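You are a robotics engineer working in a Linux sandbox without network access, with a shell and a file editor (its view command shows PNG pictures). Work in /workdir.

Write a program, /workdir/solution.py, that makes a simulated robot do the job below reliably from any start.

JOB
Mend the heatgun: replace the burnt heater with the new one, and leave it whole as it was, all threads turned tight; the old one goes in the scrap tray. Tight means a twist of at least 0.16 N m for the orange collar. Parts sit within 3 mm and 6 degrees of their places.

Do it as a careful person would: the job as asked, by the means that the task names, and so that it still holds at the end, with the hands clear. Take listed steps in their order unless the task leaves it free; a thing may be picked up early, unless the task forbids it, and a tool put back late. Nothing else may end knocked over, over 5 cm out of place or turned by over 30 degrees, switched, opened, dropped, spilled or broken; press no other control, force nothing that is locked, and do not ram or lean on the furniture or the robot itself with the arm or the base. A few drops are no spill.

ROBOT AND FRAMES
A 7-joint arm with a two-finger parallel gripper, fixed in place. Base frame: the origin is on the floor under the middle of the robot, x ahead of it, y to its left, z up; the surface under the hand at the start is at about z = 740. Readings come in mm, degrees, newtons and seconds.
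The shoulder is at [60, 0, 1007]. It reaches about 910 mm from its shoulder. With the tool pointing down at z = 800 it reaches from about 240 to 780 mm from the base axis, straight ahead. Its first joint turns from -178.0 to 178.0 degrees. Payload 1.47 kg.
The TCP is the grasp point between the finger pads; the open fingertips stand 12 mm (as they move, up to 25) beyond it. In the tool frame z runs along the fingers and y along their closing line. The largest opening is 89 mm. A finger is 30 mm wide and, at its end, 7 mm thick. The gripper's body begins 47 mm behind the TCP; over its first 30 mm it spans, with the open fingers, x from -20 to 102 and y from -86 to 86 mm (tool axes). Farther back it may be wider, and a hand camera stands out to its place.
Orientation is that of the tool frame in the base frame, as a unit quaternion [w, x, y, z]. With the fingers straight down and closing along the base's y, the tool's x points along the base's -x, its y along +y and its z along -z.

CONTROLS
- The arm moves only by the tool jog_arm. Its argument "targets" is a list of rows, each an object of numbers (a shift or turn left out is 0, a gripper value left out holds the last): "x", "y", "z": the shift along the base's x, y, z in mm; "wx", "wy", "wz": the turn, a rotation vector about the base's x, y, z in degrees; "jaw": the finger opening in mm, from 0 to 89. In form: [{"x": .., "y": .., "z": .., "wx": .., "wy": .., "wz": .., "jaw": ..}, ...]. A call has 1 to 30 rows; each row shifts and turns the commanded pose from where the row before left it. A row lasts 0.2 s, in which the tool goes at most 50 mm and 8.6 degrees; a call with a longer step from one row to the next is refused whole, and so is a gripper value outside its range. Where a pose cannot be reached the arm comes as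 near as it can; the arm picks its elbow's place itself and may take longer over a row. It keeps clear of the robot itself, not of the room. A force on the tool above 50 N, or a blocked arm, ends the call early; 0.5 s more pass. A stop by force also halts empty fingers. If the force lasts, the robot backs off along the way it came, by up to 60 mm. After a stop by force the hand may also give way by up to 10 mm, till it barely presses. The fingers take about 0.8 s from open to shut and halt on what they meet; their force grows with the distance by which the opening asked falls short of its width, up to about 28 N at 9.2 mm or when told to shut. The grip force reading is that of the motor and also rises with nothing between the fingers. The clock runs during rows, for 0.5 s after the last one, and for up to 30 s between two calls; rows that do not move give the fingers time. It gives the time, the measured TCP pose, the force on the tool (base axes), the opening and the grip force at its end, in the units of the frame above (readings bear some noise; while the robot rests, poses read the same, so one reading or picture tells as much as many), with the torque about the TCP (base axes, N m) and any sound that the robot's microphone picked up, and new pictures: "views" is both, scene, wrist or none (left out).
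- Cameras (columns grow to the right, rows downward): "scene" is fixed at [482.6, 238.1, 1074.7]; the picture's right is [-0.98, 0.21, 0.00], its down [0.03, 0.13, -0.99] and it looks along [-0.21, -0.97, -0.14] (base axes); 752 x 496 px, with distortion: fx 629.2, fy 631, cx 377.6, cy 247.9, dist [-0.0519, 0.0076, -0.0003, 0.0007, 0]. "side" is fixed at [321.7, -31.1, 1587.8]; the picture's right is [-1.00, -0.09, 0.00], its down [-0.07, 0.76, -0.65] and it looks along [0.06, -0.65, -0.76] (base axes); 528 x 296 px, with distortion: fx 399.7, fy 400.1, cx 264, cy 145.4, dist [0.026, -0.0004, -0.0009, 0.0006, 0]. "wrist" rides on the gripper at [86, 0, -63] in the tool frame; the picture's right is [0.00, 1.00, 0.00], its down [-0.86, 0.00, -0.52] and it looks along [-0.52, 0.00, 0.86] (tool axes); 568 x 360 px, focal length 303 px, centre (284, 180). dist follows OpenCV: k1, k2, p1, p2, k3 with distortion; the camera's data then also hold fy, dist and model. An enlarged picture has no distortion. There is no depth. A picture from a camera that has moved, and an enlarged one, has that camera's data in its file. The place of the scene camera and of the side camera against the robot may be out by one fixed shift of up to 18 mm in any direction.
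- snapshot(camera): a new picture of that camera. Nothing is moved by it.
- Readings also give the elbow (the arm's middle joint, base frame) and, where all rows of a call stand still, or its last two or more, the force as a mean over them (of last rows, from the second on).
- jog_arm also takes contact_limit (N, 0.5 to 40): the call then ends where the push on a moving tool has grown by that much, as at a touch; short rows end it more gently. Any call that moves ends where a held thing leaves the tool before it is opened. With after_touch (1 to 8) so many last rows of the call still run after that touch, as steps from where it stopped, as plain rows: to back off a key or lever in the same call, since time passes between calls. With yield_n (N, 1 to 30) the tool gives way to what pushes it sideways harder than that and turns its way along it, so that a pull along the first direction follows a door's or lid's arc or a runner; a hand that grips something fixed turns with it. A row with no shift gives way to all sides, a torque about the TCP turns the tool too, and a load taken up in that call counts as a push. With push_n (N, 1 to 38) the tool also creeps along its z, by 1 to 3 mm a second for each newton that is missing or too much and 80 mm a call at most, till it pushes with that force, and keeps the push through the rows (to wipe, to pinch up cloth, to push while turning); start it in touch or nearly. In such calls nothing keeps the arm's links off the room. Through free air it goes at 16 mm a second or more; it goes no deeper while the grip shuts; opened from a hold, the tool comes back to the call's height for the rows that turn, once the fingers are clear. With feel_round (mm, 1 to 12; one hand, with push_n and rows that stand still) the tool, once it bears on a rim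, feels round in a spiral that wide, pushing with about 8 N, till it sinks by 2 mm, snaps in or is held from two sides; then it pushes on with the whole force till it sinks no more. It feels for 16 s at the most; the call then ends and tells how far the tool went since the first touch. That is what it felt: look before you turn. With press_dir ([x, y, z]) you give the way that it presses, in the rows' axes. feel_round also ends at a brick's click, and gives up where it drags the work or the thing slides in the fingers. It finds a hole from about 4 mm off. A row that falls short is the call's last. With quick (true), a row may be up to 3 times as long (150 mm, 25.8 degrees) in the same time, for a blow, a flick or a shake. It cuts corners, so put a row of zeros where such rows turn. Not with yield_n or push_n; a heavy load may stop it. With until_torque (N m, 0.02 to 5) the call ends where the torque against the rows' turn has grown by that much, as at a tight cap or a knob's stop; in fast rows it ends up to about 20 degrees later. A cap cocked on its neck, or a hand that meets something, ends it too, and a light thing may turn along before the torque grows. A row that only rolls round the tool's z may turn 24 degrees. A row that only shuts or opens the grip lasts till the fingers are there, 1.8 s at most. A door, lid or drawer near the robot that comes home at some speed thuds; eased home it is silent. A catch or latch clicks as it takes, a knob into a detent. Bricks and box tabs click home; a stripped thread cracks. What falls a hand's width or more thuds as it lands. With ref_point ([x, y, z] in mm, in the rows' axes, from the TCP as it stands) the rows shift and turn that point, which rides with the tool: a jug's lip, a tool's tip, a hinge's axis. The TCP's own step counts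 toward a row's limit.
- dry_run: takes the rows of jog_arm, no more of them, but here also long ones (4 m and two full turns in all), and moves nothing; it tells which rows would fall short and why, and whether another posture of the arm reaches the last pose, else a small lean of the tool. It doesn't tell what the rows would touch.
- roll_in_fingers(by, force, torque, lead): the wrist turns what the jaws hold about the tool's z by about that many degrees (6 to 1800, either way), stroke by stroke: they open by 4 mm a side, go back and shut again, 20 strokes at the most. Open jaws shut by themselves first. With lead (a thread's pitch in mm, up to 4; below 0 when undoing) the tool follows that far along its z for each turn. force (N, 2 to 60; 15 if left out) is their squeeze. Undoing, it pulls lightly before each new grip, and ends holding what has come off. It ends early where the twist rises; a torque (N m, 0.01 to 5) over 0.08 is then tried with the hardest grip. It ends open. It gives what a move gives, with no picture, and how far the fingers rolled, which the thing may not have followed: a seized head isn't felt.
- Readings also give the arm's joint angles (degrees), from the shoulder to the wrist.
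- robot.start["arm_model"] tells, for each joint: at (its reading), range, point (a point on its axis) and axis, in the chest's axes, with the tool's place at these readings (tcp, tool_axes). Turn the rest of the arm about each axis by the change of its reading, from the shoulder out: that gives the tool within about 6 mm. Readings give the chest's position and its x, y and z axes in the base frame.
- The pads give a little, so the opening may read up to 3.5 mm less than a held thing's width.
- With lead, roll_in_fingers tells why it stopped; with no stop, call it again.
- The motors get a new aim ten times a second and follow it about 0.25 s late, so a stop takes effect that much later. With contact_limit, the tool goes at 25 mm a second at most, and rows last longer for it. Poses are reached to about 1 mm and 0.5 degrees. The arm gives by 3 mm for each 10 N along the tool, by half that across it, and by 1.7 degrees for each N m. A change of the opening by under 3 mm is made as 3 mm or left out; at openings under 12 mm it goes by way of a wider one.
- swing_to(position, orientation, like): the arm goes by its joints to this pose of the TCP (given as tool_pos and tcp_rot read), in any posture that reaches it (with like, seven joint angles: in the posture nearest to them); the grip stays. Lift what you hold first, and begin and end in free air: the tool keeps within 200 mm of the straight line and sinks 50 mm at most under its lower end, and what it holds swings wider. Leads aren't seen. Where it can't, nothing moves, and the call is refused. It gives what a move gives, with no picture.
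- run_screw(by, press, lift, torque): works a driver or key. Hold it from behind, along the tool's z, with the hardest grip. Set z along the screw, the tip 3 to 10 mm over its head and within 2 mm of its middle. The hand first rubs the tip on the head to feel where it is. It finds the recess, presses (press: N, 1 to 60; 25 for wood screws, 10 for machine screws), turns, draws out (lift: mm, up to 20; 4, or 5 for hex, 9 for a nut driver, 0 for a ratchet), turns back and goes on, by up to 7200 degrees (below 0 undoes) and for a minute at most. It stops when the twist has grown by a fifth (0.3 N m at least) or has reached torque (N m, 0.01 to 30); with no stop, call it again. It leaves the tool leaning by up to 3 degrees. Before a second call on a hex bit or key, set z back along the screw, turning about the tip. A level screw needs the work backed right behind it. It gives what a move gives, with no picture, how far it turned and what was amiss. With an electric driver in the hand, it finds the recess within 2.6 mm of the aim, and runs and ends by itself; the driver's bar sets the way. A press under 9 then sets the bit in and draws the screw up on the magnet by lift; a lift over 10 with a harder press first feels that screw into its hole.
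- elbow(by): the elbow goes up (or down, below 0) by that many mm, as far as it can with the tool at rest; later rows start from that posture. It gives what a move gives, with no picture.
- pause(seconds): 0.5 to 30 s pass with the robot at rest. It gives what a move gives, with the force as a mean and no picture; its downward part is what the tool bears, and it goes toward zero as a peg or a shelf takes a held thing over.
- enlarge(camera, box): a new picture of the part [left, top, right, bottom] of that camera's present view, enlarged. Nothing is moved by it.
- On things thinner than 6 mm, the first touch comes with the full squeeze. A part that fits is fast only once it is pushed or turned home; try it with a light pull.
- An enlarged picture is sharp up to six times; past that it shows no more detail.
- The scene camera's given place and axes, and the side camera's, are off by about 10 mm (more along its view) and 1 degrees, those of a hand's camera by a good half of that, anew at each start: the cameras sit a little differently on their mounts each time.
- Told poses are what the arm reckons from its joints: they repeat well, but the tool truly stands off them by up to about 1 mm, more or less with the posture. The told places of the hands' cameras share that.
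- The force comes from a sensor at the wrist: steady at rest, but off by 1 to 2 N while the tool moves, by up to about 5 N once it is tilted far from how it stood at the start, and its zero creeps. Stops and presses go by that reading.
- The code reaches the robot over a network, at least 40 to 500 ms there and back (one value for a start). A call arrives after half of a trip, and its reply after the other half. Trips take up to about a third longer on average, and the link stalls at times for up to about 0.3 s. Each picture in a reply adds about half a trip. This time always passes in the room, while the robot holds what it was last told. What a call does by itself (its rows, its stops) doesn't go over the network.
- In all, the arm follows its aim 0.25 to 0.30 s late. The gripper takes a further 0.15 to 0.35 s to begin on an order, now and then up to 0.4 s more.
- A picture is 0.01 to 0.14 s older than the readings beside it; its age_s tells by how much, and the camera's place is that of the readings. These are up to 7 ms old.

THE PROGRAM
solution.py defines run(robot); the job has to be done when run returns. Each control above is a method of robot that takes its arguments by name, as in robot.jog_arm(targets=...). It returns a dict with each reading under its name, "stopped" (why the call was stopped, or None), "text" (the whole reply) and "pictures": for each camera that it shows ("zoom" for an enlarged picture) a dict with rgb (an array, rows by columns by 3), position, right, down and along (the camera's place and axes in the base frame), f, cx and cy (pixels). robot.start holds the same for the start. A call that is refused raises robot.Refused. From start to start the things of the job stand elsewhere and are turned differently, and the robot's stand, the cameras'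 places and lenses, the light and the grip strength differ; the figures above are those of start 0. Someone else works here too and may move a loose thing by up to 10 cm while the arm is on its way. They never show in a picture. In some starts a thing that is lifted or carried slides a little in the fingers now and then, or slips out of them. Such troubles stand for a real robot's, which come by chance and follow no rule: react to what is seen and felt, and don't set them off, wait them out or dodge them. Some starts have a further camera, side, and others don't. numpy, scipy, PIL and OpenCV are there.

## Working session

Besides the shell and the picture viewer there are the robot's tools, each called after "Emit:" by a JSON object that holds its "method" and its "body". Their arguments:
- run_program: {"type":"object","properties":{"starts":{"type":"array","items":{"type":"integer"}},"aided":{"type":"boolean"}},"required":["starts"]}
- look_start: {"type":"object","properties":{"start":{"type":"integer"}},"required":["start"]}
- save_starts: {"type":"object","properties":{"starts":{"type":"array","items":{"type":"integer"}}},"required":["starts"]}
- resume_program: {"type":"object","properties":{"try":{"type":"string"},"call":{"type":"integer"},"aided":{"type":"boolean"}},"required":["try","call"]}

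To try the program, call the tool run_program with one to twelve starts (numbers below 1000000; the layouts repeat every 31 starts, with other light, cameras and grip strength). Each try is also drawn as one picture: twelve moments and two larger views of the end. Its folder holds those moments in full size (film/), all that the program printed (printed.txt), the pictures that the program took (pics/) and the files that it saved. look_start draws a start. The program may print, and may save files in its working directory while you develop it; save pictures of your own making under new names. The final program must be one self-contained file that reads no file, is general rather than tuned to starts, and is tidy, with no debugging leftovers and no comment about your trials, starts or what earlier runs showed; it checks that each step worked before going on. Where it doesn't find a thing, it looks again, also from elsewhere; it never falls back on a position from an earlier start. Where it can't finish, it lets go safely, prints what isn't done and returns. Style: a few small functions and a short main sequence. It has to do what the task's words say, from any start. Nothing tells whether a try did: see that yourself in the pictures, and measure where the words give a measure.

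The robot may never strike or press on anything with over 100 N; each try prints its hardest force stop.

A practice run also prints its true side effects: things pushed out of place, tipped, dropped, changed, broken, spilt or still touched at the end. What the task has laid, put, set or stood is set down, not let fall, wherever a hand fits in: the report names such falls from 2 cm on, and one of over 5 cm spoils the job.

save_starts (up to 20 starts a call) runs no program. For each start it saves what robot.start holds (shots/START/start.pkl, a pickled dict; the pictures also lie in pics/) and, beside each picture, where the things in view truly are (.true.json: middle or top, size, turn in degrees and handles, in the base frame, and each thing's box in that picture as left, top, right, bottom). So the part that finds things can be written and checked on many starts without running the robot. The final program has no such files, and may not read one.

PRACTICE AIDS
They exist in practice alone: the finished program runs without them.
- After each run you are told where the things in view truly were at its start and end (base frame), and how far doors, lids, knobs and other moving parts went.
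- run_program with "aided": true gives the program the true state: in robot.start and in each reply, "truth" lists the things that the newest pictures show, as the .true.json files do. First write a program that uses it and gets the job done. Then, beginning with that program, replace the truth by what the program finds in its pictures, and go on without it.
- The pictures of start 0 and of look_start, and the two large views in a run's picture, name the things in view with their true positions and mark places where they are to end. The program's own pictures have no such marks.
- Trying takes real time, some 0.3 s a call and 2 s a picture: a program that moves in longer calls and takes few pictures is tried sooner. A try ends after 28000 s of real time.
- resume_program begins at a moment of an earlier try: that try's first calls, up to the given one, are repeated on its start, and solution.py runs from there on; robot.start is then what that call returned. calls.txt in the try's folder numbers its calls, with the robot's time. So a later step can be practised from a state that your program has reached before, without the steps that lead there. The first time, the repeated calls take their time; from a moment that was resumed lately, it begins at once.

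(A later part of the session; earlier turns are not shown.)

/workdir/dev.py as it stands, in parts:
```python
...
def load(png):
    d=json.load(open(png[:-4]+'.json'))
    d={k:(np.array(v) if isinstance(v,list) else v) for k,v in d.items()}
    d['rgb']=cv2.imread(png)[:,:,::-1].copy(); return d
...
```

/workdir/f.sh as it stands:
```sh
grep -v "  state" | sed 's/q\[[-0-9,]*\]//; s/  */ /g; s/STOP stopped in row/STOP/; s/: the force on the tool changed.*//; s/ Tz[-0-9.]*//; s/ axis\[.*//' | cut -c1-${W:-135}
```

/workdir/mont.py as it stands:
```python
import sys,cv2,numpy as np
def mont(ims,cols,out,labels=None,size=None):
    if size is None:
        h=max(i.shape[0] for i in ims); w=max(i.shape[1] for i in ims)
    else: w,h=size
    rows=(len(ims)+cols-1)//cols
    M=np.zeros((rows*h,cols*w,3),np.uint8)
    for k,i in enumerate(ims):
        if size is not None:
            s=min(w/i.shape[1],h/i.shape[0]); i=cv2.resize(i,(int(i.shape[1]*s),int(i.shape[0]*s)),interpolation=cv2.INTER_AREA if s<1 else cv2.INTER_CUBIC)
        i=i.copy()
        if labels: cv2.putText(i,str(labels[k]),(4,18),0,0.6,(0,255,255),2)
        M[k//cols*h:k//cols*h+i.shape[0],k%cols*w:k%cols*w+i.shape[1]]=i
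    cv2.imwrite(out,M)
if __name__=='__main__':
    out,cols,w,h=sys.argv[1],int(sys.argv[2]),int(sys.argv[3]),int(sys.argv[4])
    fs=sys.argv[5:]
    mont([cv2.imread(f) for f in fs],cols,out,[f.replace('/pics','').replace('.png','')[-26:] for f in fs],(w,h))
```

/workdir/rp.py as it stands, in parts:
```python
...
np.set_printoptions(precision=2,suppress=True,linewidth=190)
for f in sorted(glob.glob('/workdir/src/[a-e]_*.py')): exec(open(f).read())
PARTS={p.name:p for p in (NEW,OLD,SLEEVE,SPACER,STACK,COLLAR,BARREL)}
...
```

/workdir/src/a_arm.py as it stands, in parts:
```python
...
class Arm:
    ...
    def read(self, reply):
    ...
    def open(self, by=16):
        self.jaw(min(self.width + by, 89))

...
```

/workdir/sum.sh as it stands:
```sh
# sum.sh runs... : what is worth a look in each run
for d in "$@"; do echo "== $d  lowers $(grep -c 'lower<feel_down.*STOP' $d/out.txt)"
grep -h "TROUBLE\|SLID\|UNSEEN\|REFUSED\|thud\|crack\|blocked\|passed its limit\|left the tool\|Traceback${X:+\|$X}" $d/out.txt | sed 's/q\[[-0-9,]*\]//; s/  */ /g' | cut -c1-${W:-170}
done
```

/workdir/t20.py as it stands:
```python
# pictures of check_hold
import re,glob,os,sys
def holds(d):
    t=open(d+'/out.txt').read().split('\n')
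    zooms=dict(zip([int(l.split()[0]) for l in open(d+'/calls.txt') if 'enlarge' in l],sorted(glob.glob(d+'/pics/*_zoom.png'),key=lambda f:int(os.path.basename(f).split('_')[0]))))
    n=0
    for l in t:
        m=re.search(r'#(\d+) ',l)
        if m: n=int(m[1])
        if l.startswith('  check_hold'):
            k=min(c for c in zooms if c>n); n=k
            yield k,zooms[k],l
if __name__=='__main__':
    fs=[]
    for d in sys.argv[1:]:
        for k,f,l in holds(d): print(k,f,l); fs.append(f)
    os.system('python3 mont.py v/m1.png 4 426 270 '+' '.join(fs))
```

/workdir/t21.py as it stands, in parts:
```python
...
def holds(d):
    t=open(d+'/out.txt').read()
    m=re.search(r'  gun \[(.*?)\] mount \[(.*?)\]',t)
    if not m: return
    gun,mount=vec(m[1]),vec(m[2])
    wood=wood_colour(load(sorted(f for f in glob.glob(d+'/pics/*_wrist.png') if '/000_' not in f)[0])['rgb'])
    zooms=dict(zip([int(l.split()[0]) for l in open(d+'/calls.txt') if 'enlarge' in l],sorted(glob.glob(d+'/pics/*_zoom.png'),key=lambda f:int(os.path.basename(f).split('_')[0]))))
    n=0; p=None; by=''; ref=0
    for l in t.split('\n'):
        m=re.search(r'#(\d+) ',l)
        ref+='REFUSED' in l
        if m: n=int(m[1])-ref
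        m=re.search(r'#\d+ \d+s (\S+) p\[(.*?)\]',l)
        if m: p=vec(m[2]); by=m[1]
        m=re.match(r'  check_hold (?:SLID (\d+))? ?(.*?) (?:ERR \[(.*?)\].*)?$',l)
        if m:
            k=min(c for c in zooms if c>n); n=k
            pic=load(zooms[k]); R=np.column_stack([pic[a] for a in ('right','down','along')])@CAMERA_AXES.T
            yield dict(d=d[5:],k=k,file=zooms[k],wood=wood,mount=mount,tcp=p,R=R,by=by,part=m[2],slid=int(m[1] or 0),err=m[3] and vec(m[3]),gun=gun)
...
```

Emit:
{"method": "resume_program", "body": {"try": "037_start3137", "call": 366, "aided": true}}

```text
start 3137: the program ran to its end; ended at 583 s after 30 calls; force stops 0; side effects: gun barrel is still touched; picture: runs/041_start3137/film.png
truly, at the start (base frame, mm): steel barrel middle [90.0, 628.0, 878.0], turned 0.0 degrees; heater middle [330.0, 649.0, 753.0], turned -129.0 degrees; orange collar middle [90.0, 628.0, 829.0], turned 0.0 degrees; gun scrap top [259.0, 471.0, 744.0], turned 29.0 degrees
truly, at the end (base frame, mm): brown sleeve middle [89.0, 627.0, 859.0], turned -14.0 degrees; steel barrel middle [90.0, 630.0, 896.0], turned -14.0 degrees; heater middle [90.0, 628.0, 856.0], turned -100.0 degrees; orange collar middle [89.0, 627.0, 847.0], turned -16.0 degrees; burnt heater middle [260.0, 473.0, 757.0], turned 8.0 degrees; gun scrap top [259.0, 471.0, 744.0], turned 29.0 degrees; leaflet middle [99.0, 878.0, 873.0], turned -11.0 degrees; scrap tray middle [259.0, 471.0, 755.0], turned 29.0 degrees
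0 [  0.2  -0.1 895.4] [ 0.2  0.2 -0.5] [  1.  -2. 837.] t1 [  1.   1. 885.] t4  
4 [ -0.2   0.  896.1] [0.6 0.1 0. ] [  1.  -2. 837.] t3 [  1.   1. 886.] t4  
-4 [  0.    0.3 895.9] [ 0.6  0.2 -0.6] [  1.  -2. 837.] t2 [  1.   1. 886.] t4  
8 [ -0.5   0.  895.5] [ 0.7  0.1 -0.2] [  1.  -1. 837.] t3 [  0.   1. 885.] t4  
-8 [  0.1   0.3 895.8] [ 0.3 -0.5  0.2] [  1.  -1. 837.] t2 [  1.   1. 886.] t4  
12 [ -0.2   0.  896.1] [ 0.4 -0.3 -0.1] [  1.  -2. 837.] t2 [  0.   1. 886.] t4  
-12 [  0.1   0.  896. ] [ 0.4 -0.3 -0.4] [  1.  -1. 837.] t2 [  1.   1. 886.] t4  
0 [  0.1   1.1 907.7] [ 0.7 -0.5  0.4] [  1.  -1. 848.] t4 [  1.   2. 897.] t4 stopped in row 9: th 
16 [  0.1  -0.4 906.9] [0.6 0.3 0.5] [  1.  -3. 847.] t5 [  1.   0. 897.] t5 stopped in row 9: th 
-16 [  0.4   0.3 906.4] [0.8 0.6 0.5] [  1.  -2. 847.] t6 [  2.   1. 896.] t6 stopped in row 9: th
```

```bash
cd /workdir && sh sum.sh runs/02[678]* runs/03[047]* | grep "^==" | awk '{print $4}' | sort -n | uniq -c | tr '\n' ';'; echo; python3 - <<'E'
import sys; sys.path.insert(0,'/workdir'); from ed import *
sub('./t20.py',"    n=0\n","    n=0; ref=0\n")
sub('./t20.py',"        if m: n=int(m[1])\n","        ref+='REFUSED' in l\n        if m: n=int(m[1])-ref\n")
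E
python3 t20.py runs/037_start3125 | cut -c1-90; grep "plug_in\|look_again new\|close_on.*w2[12]\|  gun " runs/037_start3125/out.txt | sed 's/q\[[-0-9,]*\]//; s/  */ /g; s/ axis\[.*//; s/STOP stopped in row/STOP/; s/: the force.*//' | cut -c1-120 | grep -v "settle"
```

```text
      1 0;     35 2;      1 3;      3 4;      2 5;      2 6;      1 7;      1 9;      1 10;      1 12;
139 runs/037_start3125/pics/171_zoom.png   check_hold  barrel with the collar 
164 runs/037_start3125/pics/199_zoom.png   check_hold  sleeve with the spacer 
221 runs/037_start3125/pics/260_zoom.png   check_hold  burnt heater 
250 runs/037_start3125/pics/291_zoom.png   check_hold  new heater 
261 runs/037_start3125/pics/303_zoom.png   check_hold  new heater 
263 runs/037_start3125/pics/305_zoom.png   check_hold  new heater 
301 runs/037_start3125/pics/345_zoom.png   check_hold  new heater 
318 runs/037_start3125/pics/364_zoom.png   check_hold  new heater 
320 runs/037_start3125/pics/366_zoom.png   check_hold  new heater 
378 runs/037_start3125/pics/426_zoom.png   check_hold  sleeve with the spacer 
406 runs/037_start3125/pics/455_zoom.png   check_hold  barrel with the collar 
 gun [190.9 629. 828. ] mount [ 0.4 -2.2 -1. -0.8 -0. 0.1] handle 1 tray [494.5 703.3]
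 #181 318s jaw<close_on p[191.4 629.4 861.8] F[0. 0.2 0.4] Tz-0.04 w21.4 
 fit038 #233 look_again new heater s0.46 foot[331.8 480.2 757. ] moved[ 0.2 -0.6 0. ] turn0.3
 #236 390s jaw<close_on p[300.1 508.2 767.4] F[ 0.2 -0.1 0.4] Tz0.00 w21.4 
 fit041 #253 look_again new heater s0.28 foot[148.8 392.2 757. ] moved[ 1.7 -0.2 0. ] turn0.1
 #256 426s jaw<close_on p[155.9 438. 771.7] F[-0.2 -0.4 0.4] Tz0.00 w21.8 
 #267 442s lower<plug_in p[187.9 609.4 872.2] F[ 0.6 -1.7 -1. ] Tz-0.06 w21.8 STOP 5
 #268 442s press<plug_in p[186.2 609.9 873.1] F[-1.4 -1.6 3.4] Tz-0.01 w21.8 
 #269 443s press<plug_in p[186.1 609.8 873. ] F[-0.8 -1.5 4.8] Tz-0.01 w21.8 
 #270 444s press<plug_in p[186.1 609.9 873. ] F[-0.7 -3.8 7.8] Tz0.00 w21.8 
 #271 445s press<plug_in p[186. 609.6 872.8] F[-0.3 -2.4 9.9] Tz-0.02 w21.8 
 #272 446s press<plug_in p[186. 609.5 872.7] F[-0.5 -3.5 12.6] Tz-0.02 w21.8 
 #273 447s press<plug_in p[185.7 609.4 873.2] F[ 0.7 -0.6 1.1] Tz-0.05 w21.8 
 fit050 #310 look_again new heater s0.29 foot[-86.6 469.6 757. ] moved[0.9 0.5 0. ] turn0.3
 #313 508s jaw<close_on p[-99.6 514.5 771.3] F[ 0.1 -0.2 0.4] Tz-0.01 w21.4 
 #323 523s lower<plug_in p[187.9 609.5 872.5] F[ 0.8 -1.9 -1.2] Tz-0.04 w21.4 STOP 5
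 #324 524s press<plug_in p[186.7 610. 872.5] F[ 0.3 -1.3 1.8] Tz-0.02 w21.4 
 #325 525s press<plug_in p[187.5 609.3 871.5] F[ 1.9 -2.5 3.7] Tz-0.03 w21.4 
 #326 526s press<plug_in p[187.8 609.1 870.8] F[ 0.9 -4.1 5.9] Tz-0.05 w21.4 
 #327 527s press<plug_in p[187.6 609.1 870.2] F[ 1.2 -2.3 6.8] Tz-0.06 w21.4 
 #328 527s press<plug_in p[187.6 608.9 869.3] F[ 1. -3.3 9.1] Tz-0.07 w21.4 
 #329 528s press<plug_in p[187.6 608.8 868.8] F[ 0.8 -3.8 11.2] Tz-0.09 w21.4 
 #330 530s press<plug_in p[187.6 609.3 869. ] F[ 2.2 -0.3 0.6] Tz-0.10 w21.4 
 #340 548s jaw<close_on p[191.9 629.2 871.4] F[0.3 0.3 0.7] Tz-0.02 w21.4 
```

View /workdir/v/m1.png

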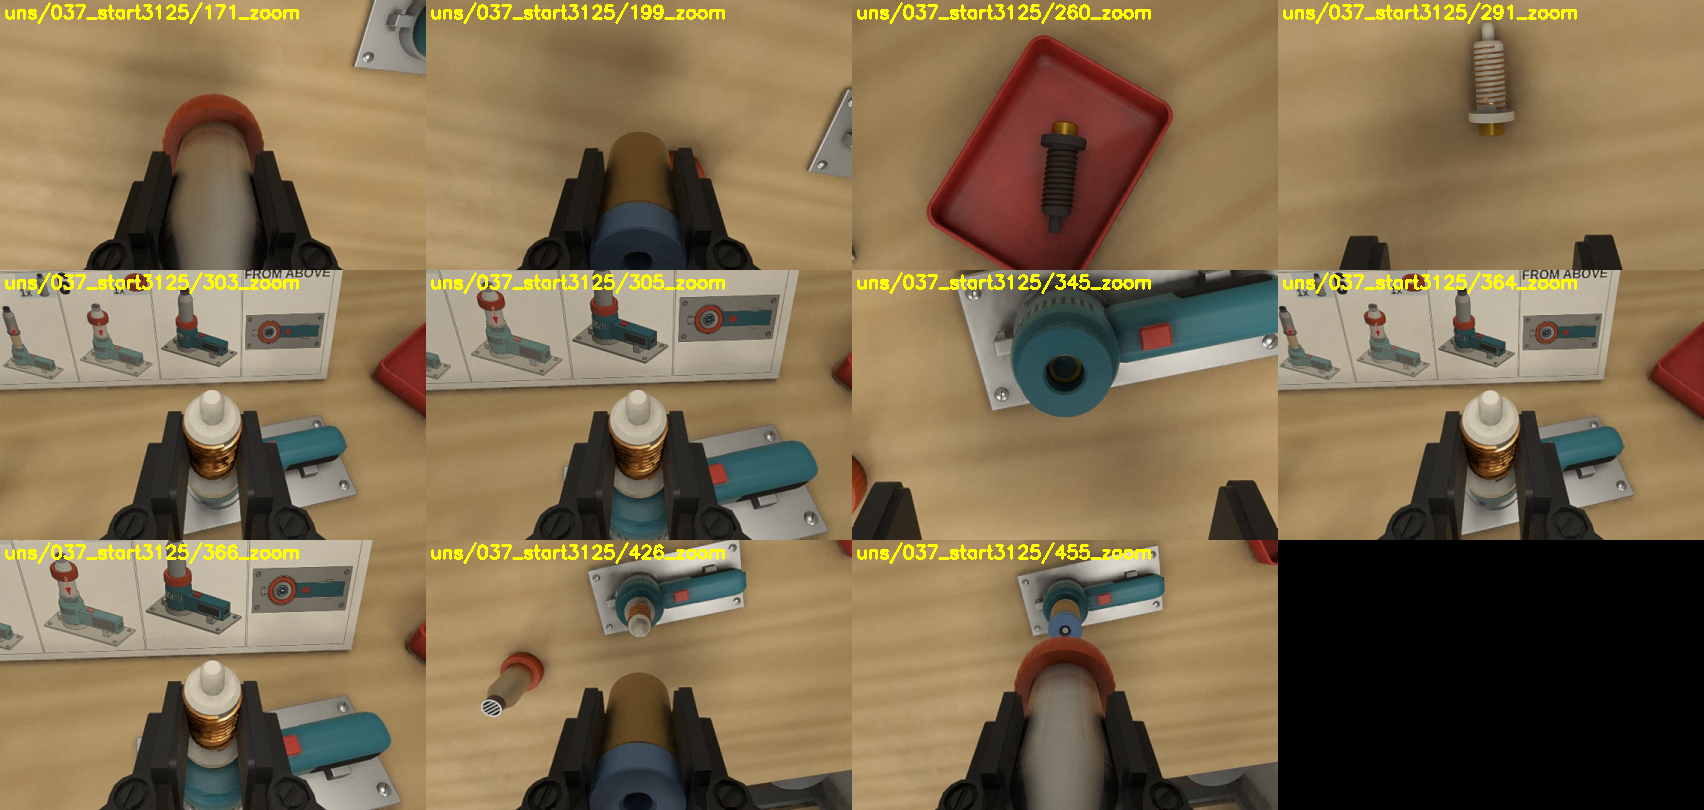

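```bash
cd /workdir && cat > t26.py <<'E'
import re,glob,numpy as np,sys
for d in sorted(sum([glob.glob(a) for a in sys.argv[1:]],[])):
    L=open(d+'/out.txt').read().split('\n'); o=[]; z0=None
    for l in L:
        m=re.search(r"choose 7 \('[0-9.]*', array\(\[(.*?)\]\), 'head \S+ lean 68",l)
        if m: p0=np.array(m[1].split(','),float); b=np.arctan2(p0[1],p0[0]-60); u=np.array([np.cos(b),np.sin(b)]); w=np.array([-u[1],u[0]])
        m=re.search(r'(lower|press)<plug_in p\[(.*?)\] F\[(.*?)\]',l)
        if m:
            p=np.array(m[2].split(),float)-p0; F=np.array(m[3].split(),float)
            o.append((m[1],p[:2]@u,p[:2]@w,p[2],F[:2]@u,F[:2]@w,F[2]))
    if o:
        k=[i for i,x in enumerate(o) if x[0]=='lower'][-1]
        print(d[5:].replace('start',''),'touch z%.1f'%o[k][3],'end r%.1f t%.1f z%.1f'%o[-1][1:4],'F r%.1f t%.1f z%.1f'%o[-2][4:])
E
python3 t26.py 'runs/030*' 'runs/034*' 'runs/037*'
```

```text
030_1003 touch z-3.5 end r-0.4 t0.2 z-7.9 F r-1.7 t-0.7 z12.3
030_1010 touch z-2.3 end r-0.1 t0.2 z-5.9 F r-0.4 t-0.3 z13.3
030_1017 touch z-1.1 end r-0.3 t0.1 z-1.6 F r-3.0 t0.9 z13.4
030_1024 touch z2.4 end r-0.4 t-0.3 z-1.3 F r-2.9 t0.7 z12.7
030_2000 touch z-3.5 end r-0.2 t0.1 z-7.0 F r-2.1 t-0.6 z14.3
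030_2005 touch z-2.0 end r-0.1 t-0.1 z-6.4 F r-0.2 t-0.5 z11.9
030_2011 touch z-1.8 end r-0.1 t-0.4 z-5.2 F r-0.5 t1.5 z12.3
030_2018 touch z-0.4 end r-0.5 t0.2 z-4.4 F r-3.0 t0.7 z12.7
030_34 touch z-2.0 end r-0.4 t-0.1 z-5.8 F r-3.1 t0.2 z14.7
030_50 touch z-2.6 end r-0.4 t-0.1 z-6.2 F r-1.4 t-0.9 z11.7
030_61 touch z-4.0 end r0.1 t0.1 z-8.3 F r-0.1 t-0.4 z12.9
030_81 touch z-2.6 end r-0.3 t-0.0 z-6.5 F r-2.4 t-0.2 z11.1
034_1017 touch z-2.9 end r-0.8 t-0.3 z-6.0 F r-2.7 t0.5 z14.1
034_1024 touch z-2.4 end r-0.2 t0.1 z-6.1 F r-1.1 t0.7 z12.6
034_2011 touch z-2.1 end r0.3 t0.1 z-6.4 F r-1.7 t0.9 z15.2
037_3101 touch z-1.3 end r0.1 t-0.0 z-4.8 F r-2.4 t-0.5 z13.4
037_3107 touch z-1.3 end r-0.3 t-0.1 z-4.9 F r-2.5 t0.1 z12.9
037_3113 touch z-3.3 end r-0.0 t0.1 z-7.2 F r-2.4 t-0.6 z15.8
037_3119 touch z-2.2 end r-0.4 t0.2 z-5.5 F r-2.0 t0.8 z13.4
037_3125 touch z-0.5 end r-0.9 t-0.8 z-4.0 F r-3.6 t-1.6 z11.2
037_3131 touch z-2.6 end r0.1 t1.0 z-6.6 F r-1.5 t0.8 z12.3
037_3137 touch z-1.0 end r-0.5 t0.2 z-5.0 F r-1.5 t-0.9 z12.5
037_3143 touch z-3.6 end r0.4 t-0.1 z-6.9 F r0.4 t0.3 z11.3
037_3149 touch z-3.2 end r-0.4 t-0.4 z-6.3 F r-1.4 t-0.0 z11.5
037_3156 touch z-2.9 end r0.3 t-0.3 z-7.0 F r-2.0 t-0.1 z13.9
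037_3175 touch z-2.2 end r-0.9 t-0.1 z-6.2 F r-4.0 t0.3 z12.6
037_3187 touch z-0.6 end r-0.2 t-0.2 z-4.8 F r-1.4 t0.4 z12.9
```

```bash
cd /workdir && python3 - <<'E'
import pickle,numpy as np,re,glob
np.set_printoptions(precision=1,suppress=True)
H=pickle.load(open('holds.pkl','rb')); o=[]
for h in H:
    if h['by']=='bring<over_gun' and h['err'] is not None:
        u=h['gun'][:2]-[60,0]; u/=np.linalg.norm(u); w=np.array([-u[1],u[0]])
        t=open('runs/'+h['d']+'/out.txt').read()
        g=np.array(eval(re.search(r"'burnt heater': \((\[.*?\])",t[t.index('STEP take'):])[1])) if "'burnt heater'" in t else None
        tl=re.findall(r'check_hold  new heater ERR .* tilt (\S+)',t)[-1]
        e=h['gun'][:2]-g[:2]
        o.append([h['err'][:2]@u,h['err'][:2]@w,h['err'][2],e@u,e@w]); print(h['d'],np.array(o[-1]),tl)
print(np.mean(o,0),np.std(o,0))
E
```

```text
027_start1 [-0.1  0.  -1.5 -0.1 -0.3] 0.2/0
027_start10 [ 0.8 -0.2 -1.8  0.  -0.5] 0.3/0
027_start11 [ 0.5 -0.1 -1.1 -0.4  0.1] 0.3/1
027_start12 [ 0.2 -0.7 -2.8 -0.9 -0.7] 0.1/1
027_start2 [-0.5  0.5 -0.8 -0.5  0. ] 0.0/0
027_start9 [-0.1 -0.1 -1.2  0.  -0.2] 0.1/0
028_start13 [-0.   0.2 -0.8 -0.5 -0.5] 0.1/0
028_start14 [ 0.   1.  -0.5  0.2  0.6] 0.3/1
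028_start15 [ 0.8  0.1 -1.  -0.1  0.6] 0.2/0
028_start16 [ 0.8 -0.1 -0.   0.3 -0.5] 0.1/0
028_start17 [ 0.7  0.3 -1.4 -0.2  0.4] 0.3/0
028_start18 [ 0.5 -0.6 -0.3  0.3 -0.6] 0.1/0
028_start19 [ 1.  -0.2 -1.2  0.8 -0.9] 0.1/0
028_start20 [ 0.9 -0.3  0.9  0.5 -0.3] 0.1/0
028_start21 [ 0.6 -0.1 -0.2  0.2  0.1] 0.1/0
028_start22 [ 0.1 -0.1 -0.8  0.1 -0.4] 0.0/0
028_start23 [ 0.1 -0.2 -1.5 -0.2 -0.5] 0.0/0
028_start24 [-0.1  0.5  0.4  0.3 -0.3] 0.1/0
[ 0.3 -0.  -0.9 -0.  -0.2] [0.4 0.4 0.8 0.4 0.4]
```

```bash
cd /workdir && cat mk.sh && wc -l src/*.py && cat src/a_arm.py src/b_see.py
```

```text
cd /workdir; cat src/[a-e]_*.py $1 > solution.py; python3 -m py_compile solution.py
  192 src/a_arm.py
  212 src/b_see.py
  292 src/c_bench.py
  258 src/d_handle.py
  287 src/e_steps.py
 1241 total
"""Mend the heatgun: swap its burnt heater for the new one and screw it together again.

Lengths are in mm, angles in degrees, all in the base frame. A part is a solid of
revolution, and its pose is the middle of its foot and the direction of its axis.
"""
from collections import namedtuple

import cv2
import numpy as np
from scipy.optimize import least_squares, minimize
from scipy.spatial.transform import Rotation

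UP = np.array([0.0, 0.0, 1.0])
FLAT = np.eye(3)[:2]
TABLE = 740.0
SOCKET = TABLE + 88     # face of the gun's socket
HIGH = TABLE + 275      # height at which the hand travels
TOP, SIDE = 10, 68      # lean of the hand when it works from above and from the side
MAST = 108              # bearing beyond which the robot's own mast is in the arm's way
FIRM = 0.35             # N m: the twist that the collar is given, well over the 0.16 asked
EMPTY = 4               # shut fingers that read less than this hold nothing
TRAY_RIM = TABLE + 30
# the gun's plate, clamps and handle: from, to (along the handle), half width, height
GUN_BLOCKS = [(-52, 150, 45, 5), (-42, 0, 10, 32), (98, 122, 27, 32), (0, 150, 18, 68)]
CAMERA = np.array([86.0, 0.0, -63.0])
CAMERA_AXES = np.array([[0, 1, 0], [-0.856, 0, -0.517], [-0.517, 0, 0.856]]).T


class Trouble(Exception):
    """A step did not work out."""


# ---------------------------------------------------------------- geometry

def spin(vector):
    return Rotation.from_rotvec(vector, degrees=True).as_matrix()


def unit(vector):
    return vector / np.linalg.norm(vector)


def level(heading):
    return spin(heading * UP)[:, 0]


def heading_of(vector):
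    return np.degrees(np.arctan2(vector[1], vector[0]))


def wrap(angle):
    return (angle + 180) % 360 - 180


def at(point, z):
    return np.array([point[0], point[1], z])


def aim(heading, lean=0.0):
    """Tool axes with the fingers leaning toward a heading and the camera on that side."""
    return spin(heading * UP) @ spin([0, -lean, 0]) @ np.diag([1.0, -1.0, -1.0])


def facing(R):
    """The heading of the hand, as `aim` takes it."""
    return heading_of(R[:, 1]) + 90


def fingertip(opening):
    """How far the fingers end beyond the TCP; they swing on parallel links."""
    return np.sqrt(55 ** 2 - (opening / 2 - 9) ** 2) - 30


# ---------------------------------------------------------------- the arm

class Arm:
    """The robot's controls, with the commanded pose (p, R) kept track of."""

    def __init__(self, robot):
        self.robot = robot
        self.shoulder = np.add(robot.start["chest position"], robot.start["arm_model"]["point"][1])
        self.read(robot.start)
        self.p, self.R = self.tcp, self.axes

    def read(self, reply):
        w, x, y, z = reply["tcp_rot"]
        self.tcp, self.axes = np.array(reply["tool_pos"]), Rotation.from_quat([x, y, z, w]).as_matrix()
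        self.force, self.torque = np.array(reply["wrist_force"]), np.array(reply["ft_torque"])
        self.width, self.stopped, self.heard = reply["grip_width"], reply["stopped"], reply.get("heard")
        if self.stopped:
            self.p, self.R = self.tcp, self.axes
            if "left the tool" in self.stopped:
                raise Trouble("the part slipped out of the fingers")
        return not self.stopped

    def bearing(self, point):
        return heading_of(point - self.shoulder)

    def radius(self, point):
        return np.linalg.norm((point - self.shoulder)[:2])

    def polar(self, bearing, radius, z):
        return at(self.shoulder + radius * level(bearing), z)

    def reaches(self, p, R):
        """Whether the wrist can stand there, given the lengths of the links, clear of the mast."""
        wrist = p - 247 * R[:, 2]
        along = (wrist - self.shoulder) @ R[:, 2]
        across = np.linalg.norm(np.cross(wrist - self.shoulder, R[:, 2]))
        return np.hypot(along, across - 76) < 640 and self.radius(wrist) > 300 and self.bearing(wrist) < MAST

    def follow(self, poses, jaw=None, **guards):
        """Jog through the poses, one row each; False if the arm was stopped."""
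        rows = []
        for p, R in poses:
            shift = np.round(p - self.p, 1)
            turn = np.round(Rotation.from_matrix(R @ self.R.T).as_rotvec(degrees=True), 1)
            self.p, self.R = self.p + shift, spin(turn) @ self.R
            rows.append(dict(zip(("x", "y", "z", "wx", "wy", "wz"), [*shift.tolist(), *turn.tolist()])))
        if jaw is not None:
            rows[0]["jaw"] = float(jaw)
        return all(self.read(self.robot.jog_arm(targets=rows[i:i + 30], **guards))
                   for i in range(0, len(rows), 30))

    def move(self, p, R=None, step=25, **options):
        """Go straight to a pose; False if the arm was stopped."""
        turn = np.zeros(3) if R is None else Rotation.from_matrix(R @ self.R.T).as_rotvec(degrees=True)
        count = int(max(np.linalg.norm(p - self.p) / step, np.linalg.norm(turn) / 7)) + 1
        shares = np.arange(1, count + 1) / count
        return self.follow([(self.p + s * (p - self.p), spin(s * turn) @ self.R) for s in shares], **options)

    def go(self, p, R=None, **options):
        """Go straight to a pose through free air."""
        if not self.move(p, R, **options) or np.linalg.norm(self.tcp - p) > 8:
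            self.p, self.R = self.tcp, self.axes
            raise Trouble("the arm did not get where it was sent")

    def settle(self, p):
        """Take out what the joints' friction leaves of the way to a point close by."""
        for _ in range(3):
            if np.linalg.norm(p - self.tcp) > 0.5:
                self.move(self.p + 0.8 * (p - self.tcp))

    def jaw(self, opening):
        self.read(self.robot.jog_arm(targets=[{"jaw": float(opening)}, {}, {}]))
        return self.width

    def open(self, by=16):
        self.jaw(min(self.width + by, 89))

    def above(self, p, R):
        """The point at travelling height from which a pose is approached."""
        top = at(p, max(p[2], HIGH))
        while self.radius(top) > 500 and not self.reaches(top, R):
            top = top - 10 * level(self.bearing(top))
        return top

    def rise(self):
        """Back out of the work and up to travelling height."""
        if self.p[2] < HIGH - 5:
            lift = self.p + min(70, HIGH - self.p[2]) * unit(UP - self.R[:, 2] * (self.R[2, 2] > -0.97))
            self.go(lift, step=15)
            self.go(self.above(lift, self.R))

    def swing(self, p, R):
        """Go by the joints through free air, into the arm's plain elbow-up posture; False if there is no way."""
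        x, y, z, w = Rotation.from_matrix(R).as_quat().tolist()
        base = self.bearing(p - 247 * R[:, 2])
        lean = np.degrees(np.arctan2(R[2, 0], -R[2, 2]))
        like = [base, 20, 0, 100, 0, 70 - 1.7 * lean, wrap(base - facing(R))]
        try:
            reply = self.robot.swing_to(position=p.tolist(), orientation=[w, x, y, z], like=[float(q) for q in like])
        except self.robot.Refused:
            return False
        if not self.read(reply):
            raise Trouble("the arm was stopped on its way")
        self.p, self.R = p, R
        return True

    def cross(self, p, R):
        """Go far through free air; where that takes no single swing, the hand leans only once it is there."""
        if not self.swing(p, R):
            self.swing(p, aim(facing(R), 25))
            self.go(p, R)

    def travel(self, p, R, jaw=None):
        """Go to a pose by way of the travelling height; a hand that keeps its attitude goes straight."""
        plain = R[2, 2] < -0.97 and self.R[2, 2] < -0.97 and R[:, 1] @ self.R[:, 1] > 0.3
        if not plain or np.linalg.norm((p - self.p)[:2]) > 6:
            self.rise()
            (self.go if plain else self.cross)(self.above(p, R), R)
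        self.go(p, R, jaw=jaw)


# ---------------------------------------------------------------- pictures and models

Pose = namedtuple("Pose", "foot axis")
# bands: (from, to, radius, colour) along the axis; the search goes by the colour of the first.
# seat: the height of its foot in the gun.
# grip, width: how far over its foot it is taken from above, and its width there.
# lying: the height of its foot when it lies on its side, and by how much its axis then dips.
Part = namedtuple("Part", "name bands seat grip width lying")
NEW = Part("new heater", [(0, 10, 8.5, "brass"), (10, 16, 15.2, "white"), (16, 61.5, 9.9, "coil"),
                          (61.5, 74.5, 3.7, "white")], SOCKET - 10, 48, 22, (17, 6))
OLD = NEW._replace(name="burnt heater", bands=NEW.bands[:1] + [(*band[:3], "black") for band in NEW.bands[1:]])
SLEEVE = Part("sleeve", [(0, 50, 14.9, "brown"), (-0.1, 0, 12.2, "brown"), (50, 50.1, 12.2, "brown")],
              SOCKET + 6, 40, 30.5, (15, 0))
SPACER = Part("spacer", [(0, 11, 15.2, "blue")], SOCKET + 56, 28.5, 31, (15, 0))
STACK = Part("sleeve with the spacer", [(50, 61, 15.2, "blue"), SLEEVE.bands[0]], SLEEVE.seat, 43, 31, None)
COLLAR = Part("collar", [(0, 17, 28.5, "orange")], SOCKET - 9, 25, 57, None)
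BARREL = Part("barrel with the collar", COLLAR.bands + [(17, 77, 18.8, "any"), (92, 100, 11, "any")],
              SOCKET, 60, 38, (30.5, 9))
LOOSE = (NEW, OLD, SLEEVE, SPACER, STACK, BARREL)
# what shows of a part between the fingers: the collar as it hangs from the barrel, the heater's cap and tip
IN_HAND = {BARREL.name: BARREL._replace(bands=[(-11, 6, 28.5, "orange")]),
           NEW.name: NEW._replace(bands=[(58, 61.5, 9.9, "white"), NEW.bands[-1]])}

# hue, half its range and least saturation
HUES = {"orange": (-33, 20, 0.45), "red": (0, 13, 0.4), "teal": (172, 18, 0.3), "blue": (130, 25, 0.14),
        "brass": (-75, 15, 0.75), "brown": (-66, 15, 0.45), "wood": (-65, 18, 0.2)}
RING = np.column_stack([f(np.radians(np.arange(0, 360, 10))) for f in (np.cos, np.sin)])


def logs(rgb):
    return np.log(cv2.GaussianBlur(rgb.astype(np.float32), (0, 0), 0.8) + 4)


def wood_colour(rgb):
    """The bench's colour, against which all other colours are judged."""
    light = logs(rgb)
    red, blue = light[..., 0] - light[..., 1], light[..., 2] - light[..., 1]
    wood = (red > 0) & (red < 0.45) & (blue < -0.2) & (blue > -0.8) & (light[..., 1] > 3.8)
    return np.median(light[wood], axis=0)


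def ramp(value, width):
    return np.clip(0.5 + value / width, 0, 1)


def sample(image, pixels):
    return cv2.remap(image, pixels[None].astype(np.float32), None, cv2.INTER_LINEAR,
                     borderMode=cv2.BORDER_REPLICATE)[0]


class View:
    """One picture of the hand camera. `mount` is the shift and turn by which its told place is off."""

    def __init__(self, picture, wood, mount):
        self.picture, self.f, self.centre = picture, picture["f"], np.array([picture["cx"], picture["cy"]])
        self.remount(mount)
        light = logs(picture["rgb"]) - wood
        red, blue = light[..., 0] - light[..., 1] + 0.15, light[..., 2] - light[..., 1] - 0.32
        self.hue, self.sat, self.light = np.degrees(np.arctan2(blue, red)), np.hypot(red, blue), light[..., 1]
        self.tone = np.dstack([red, blue, 0.4 * self.light])

    def remount(self, mount):
        told = np.column_stack([self.picture[name] for name in ("right", "down", "along")])
        self.eye, self.axes = self.picture["position"] + told @ mount[:3], told @ spin(mount[3:])

    def pixels(self, points):
        local = (points - self.eye) @ self.axes
        return self.centre + self.f * local[..., :2] / np.maximum(local[..., 2:], 1)

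    def points(self, pixels, z):
        """Where the rays through these pixels meet the level z."""
        flat = (pixels - self.centre) / self.f
        rays = flat @ self.axes[:, :2].T + self.axes[:, 2]
        return self.eye + rays * (z - self.eye[2]) / np.minimum(rays[..., 2:], -0.05)

    def scale(self, point):
        return self.f / ((point - self.eye) @ self.axes[:, 2])

    def colour(self, name):
        """How much each pixel has this colour, from 0 to 1."""
        if name == "any":
            return np.ones_like(self.light)
        if name == "black":
            return ramp(-0.65 - self.light - self.sat, 0.3)
        if name in ("white", "coil"):
            return ramp(0.85 + self.light, 0.3) * ramp(0.24 - self.sat, 0.12)
        hue, spread, least = HUES[name]
        lit = 1 if name == "brown" else ramp(1.7 + self.light, 0.3)
        return ramp(spread - abs(wrap(self.hue - hue)), 6) * ramp(self.sat - least, 0.1) * lit

    def blobs(self, name):
        """The largest patches of a colour, each as its pixels."""
        mask = cv2.morphologyEx((self.colour(name) > 0.5).astype(np.uint8), cv2.MORPH_OPEN, np.ones((3, 3)))
        labels = cv2.connectedComponents(mask)[1]
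        return [np.argwhere(labels == label)[:, ::-1].astype(np.float32)
                for label in np.argsort(-np.bincount(labels.ravel())[1:])[:5] + 1]


def centre_of(blob):
    return np.array(cv2.minEnclosingCircle(blob)[0])


def rims(band, pose):
    """Points on the two rims of a band."""
    across = unit(np.cross(pose.axis, [0.48, 0.6, 0.64]))
    ring = band[2] * RING @ np.array([across, np.cross(pose.axis, across)])
    return np.vstack([pose.foot + height * pose.axis + ring for height in band[:2]])


def outline(view, part, pose):
    """The visible edges of each band: its colour, the pixels, their outward normals and their spacing."""
    eye, sliver = (view.eye - pose.foot) @ pose.axis, 2 * view.scale(pose.foot)
    nearer, edges = [], []
    for band in sorted(part.bands, key=lambda band: max(band[0] - eye, eye - band[1])):
        hull = cv2.convexHull(view.pixels(rims(band, pose)).astype(np.float32))[:, 0]
        sides = np.roll(hull, -1, axis=0) - hull
        lengths = np.hypot(*sides.T) + 1e-6
        normals, ends = sides[:, ::-1] * [1, -1] / lengths[:, None], np.cumsum(lengths)
        along = np.interp(np.linspace(0.005, 0.995, 100) * ends[-1], np.r_[0, ends], np.arange(len(hull) + 1))
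        side = along.astype(int)
        pixels = hull[side] + (along - side)[:, None] * sides[side]
        seen = np.ones(len(pixels), bool)
        for other_normals, offsets in nearer:
            seen &= (pixels @ other_normals.T - offsets).max(axis=1) > sliver
        nearer.append((normals, (normals * hull).sum(axis=1)))
        if seen.any():
            edges.append((band[3], pixels[seen], normals[side][seen], ends[-1] / 100))
    return edges


def matcher(view, part, point, reach):
    """A function that scores a pose from 0 to 1: right colour inside, an edge within `reach` of the outline."""
    scale = view.scale(point)
    gap = max(1.0, reach * scale)
    tone = cv2.GaussianBlur(view.tone, (0, 0), gap / 2)
    colours = {band[3]: view.colour(band[3]) for band in part.bands}
    if "coil" in colours:
        colours["coil"] = cv2.dilate(colours["coil"], np.ones((int(scale) * 2 + 1,) * 2))
    colours = {name: cv2.GaussianBlur(image, (0, 0), gap / 2) for name, image in colours.items()}

    def score(pose):
        scores, extents = [], []
        for colour, pixels, normals, spacing in outline(view, part, pose):
            change = sample(tone, pixels - gap * normals) - sample(tone, pixels + gap * normals)
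            change = np.linalg.norm(change, axis=1)
            inside = sample(colours[colour], pixels - (gap + 0.5 * scale) * normals)
            scores.append(np.mean(inside * change / (change + 0.2)))
            extents.append(spacing * len(pixels))
        shares = np.divide(extents, sum(extents))
        return min([shares @ scores, *2.5 * np.compress(shares > 0.3, scores)])   # no large band may be missing
    return score


def length(part):
    return max(band[1] for band in part.bands)


def middle(part, pose):
    return pose.foot + length(part) / 2 * pose.axis


def fit(view, part, pose, shifts, turns=()):
    """Shift and turn a pose along the given directions till it matches the picture; gives it and its score."""
    pivot, free = middle(part, pose), np.eye(len(shifts) + len(turns))
    scores = {reach: matcher(view, part, pivot, reach) for reach in (2.5, 1.0, 0.4)}

    def moved(x):
        turn = spin(x[len(shifts):] @ np.reshape(turns, (-1, 3)))
        return Pose(pivot + x[:len(shifts)] @ np.array(shifts) + turn @ (pose.foot - pivot), turn @ pose.axis)

    def cost(x, reach):
        return (x @ x) * 2e-4 - scores[reach](moved(x))

    def refine(x, reach):
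        simplex = x + 1.5 * reach * np.vstack([0 * x, free])
        return minimize(cost, x, args=(reach,), method="Nelder-Mead",
                        options=dict(initial_simplex=simplex, xatol=0.1 * reach, fatol=1e-3)).x

    grid = [a * free[0] + b * free[1] for a in range(-9, 10, 3) for b in range(-9, 10, 3)]
    starts = [0 * free[0], refine(min(grid, key=lambda x: cost(x, 2.5)), 2.5)]
    best = moved(refine(min((refine(x, 1.0) for x in starts), key=lambda x: cost(x, 1.0)), 0.4))
    return best, scores[1.0](best)


def lying(part, centre, heading):
    """The pose of a part that lies on its side with its middle over a point."""
    height, dip = part.lying
    axis = spin(heading * UP) @ spin([0, dip, 0])[:, 0]
    return Pose(centre + height * UP - length(part) / 2 * at(axis, 0), axis)


def standing(pose):
    return pose.axis[2] > 0.7


def resting_pose(view, part, point):
    """The pose, standing or lying near a point of the bench, in which the part matches best, and its score."""
    rests = [Pose(TABLE * UP, UP)]
    if part.lying:
        rests += [lying(part, TABLE * UP, heading) for heading in range(0, 360, 10)]
    poses = []
    for blob in view.blobs(part.bands[0][3]):
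        if np.linalg.norm(view.points(centre_of(blob), point[2]) - point) < 35:
            for foot, axis in rests:
                mark = foot + np.mean(part.bands[0][:2]) * axis
                poses.append(Pose(foot + view.points(centre_of(blob), mark[2]) - mark, axis))
    if not poses:
        return None, 0
    pose = max(poses, key=matcher(view, part, point, 3))
    return fit(view, part, pose, FLAT, [] if standing(pose) else [UP])
```

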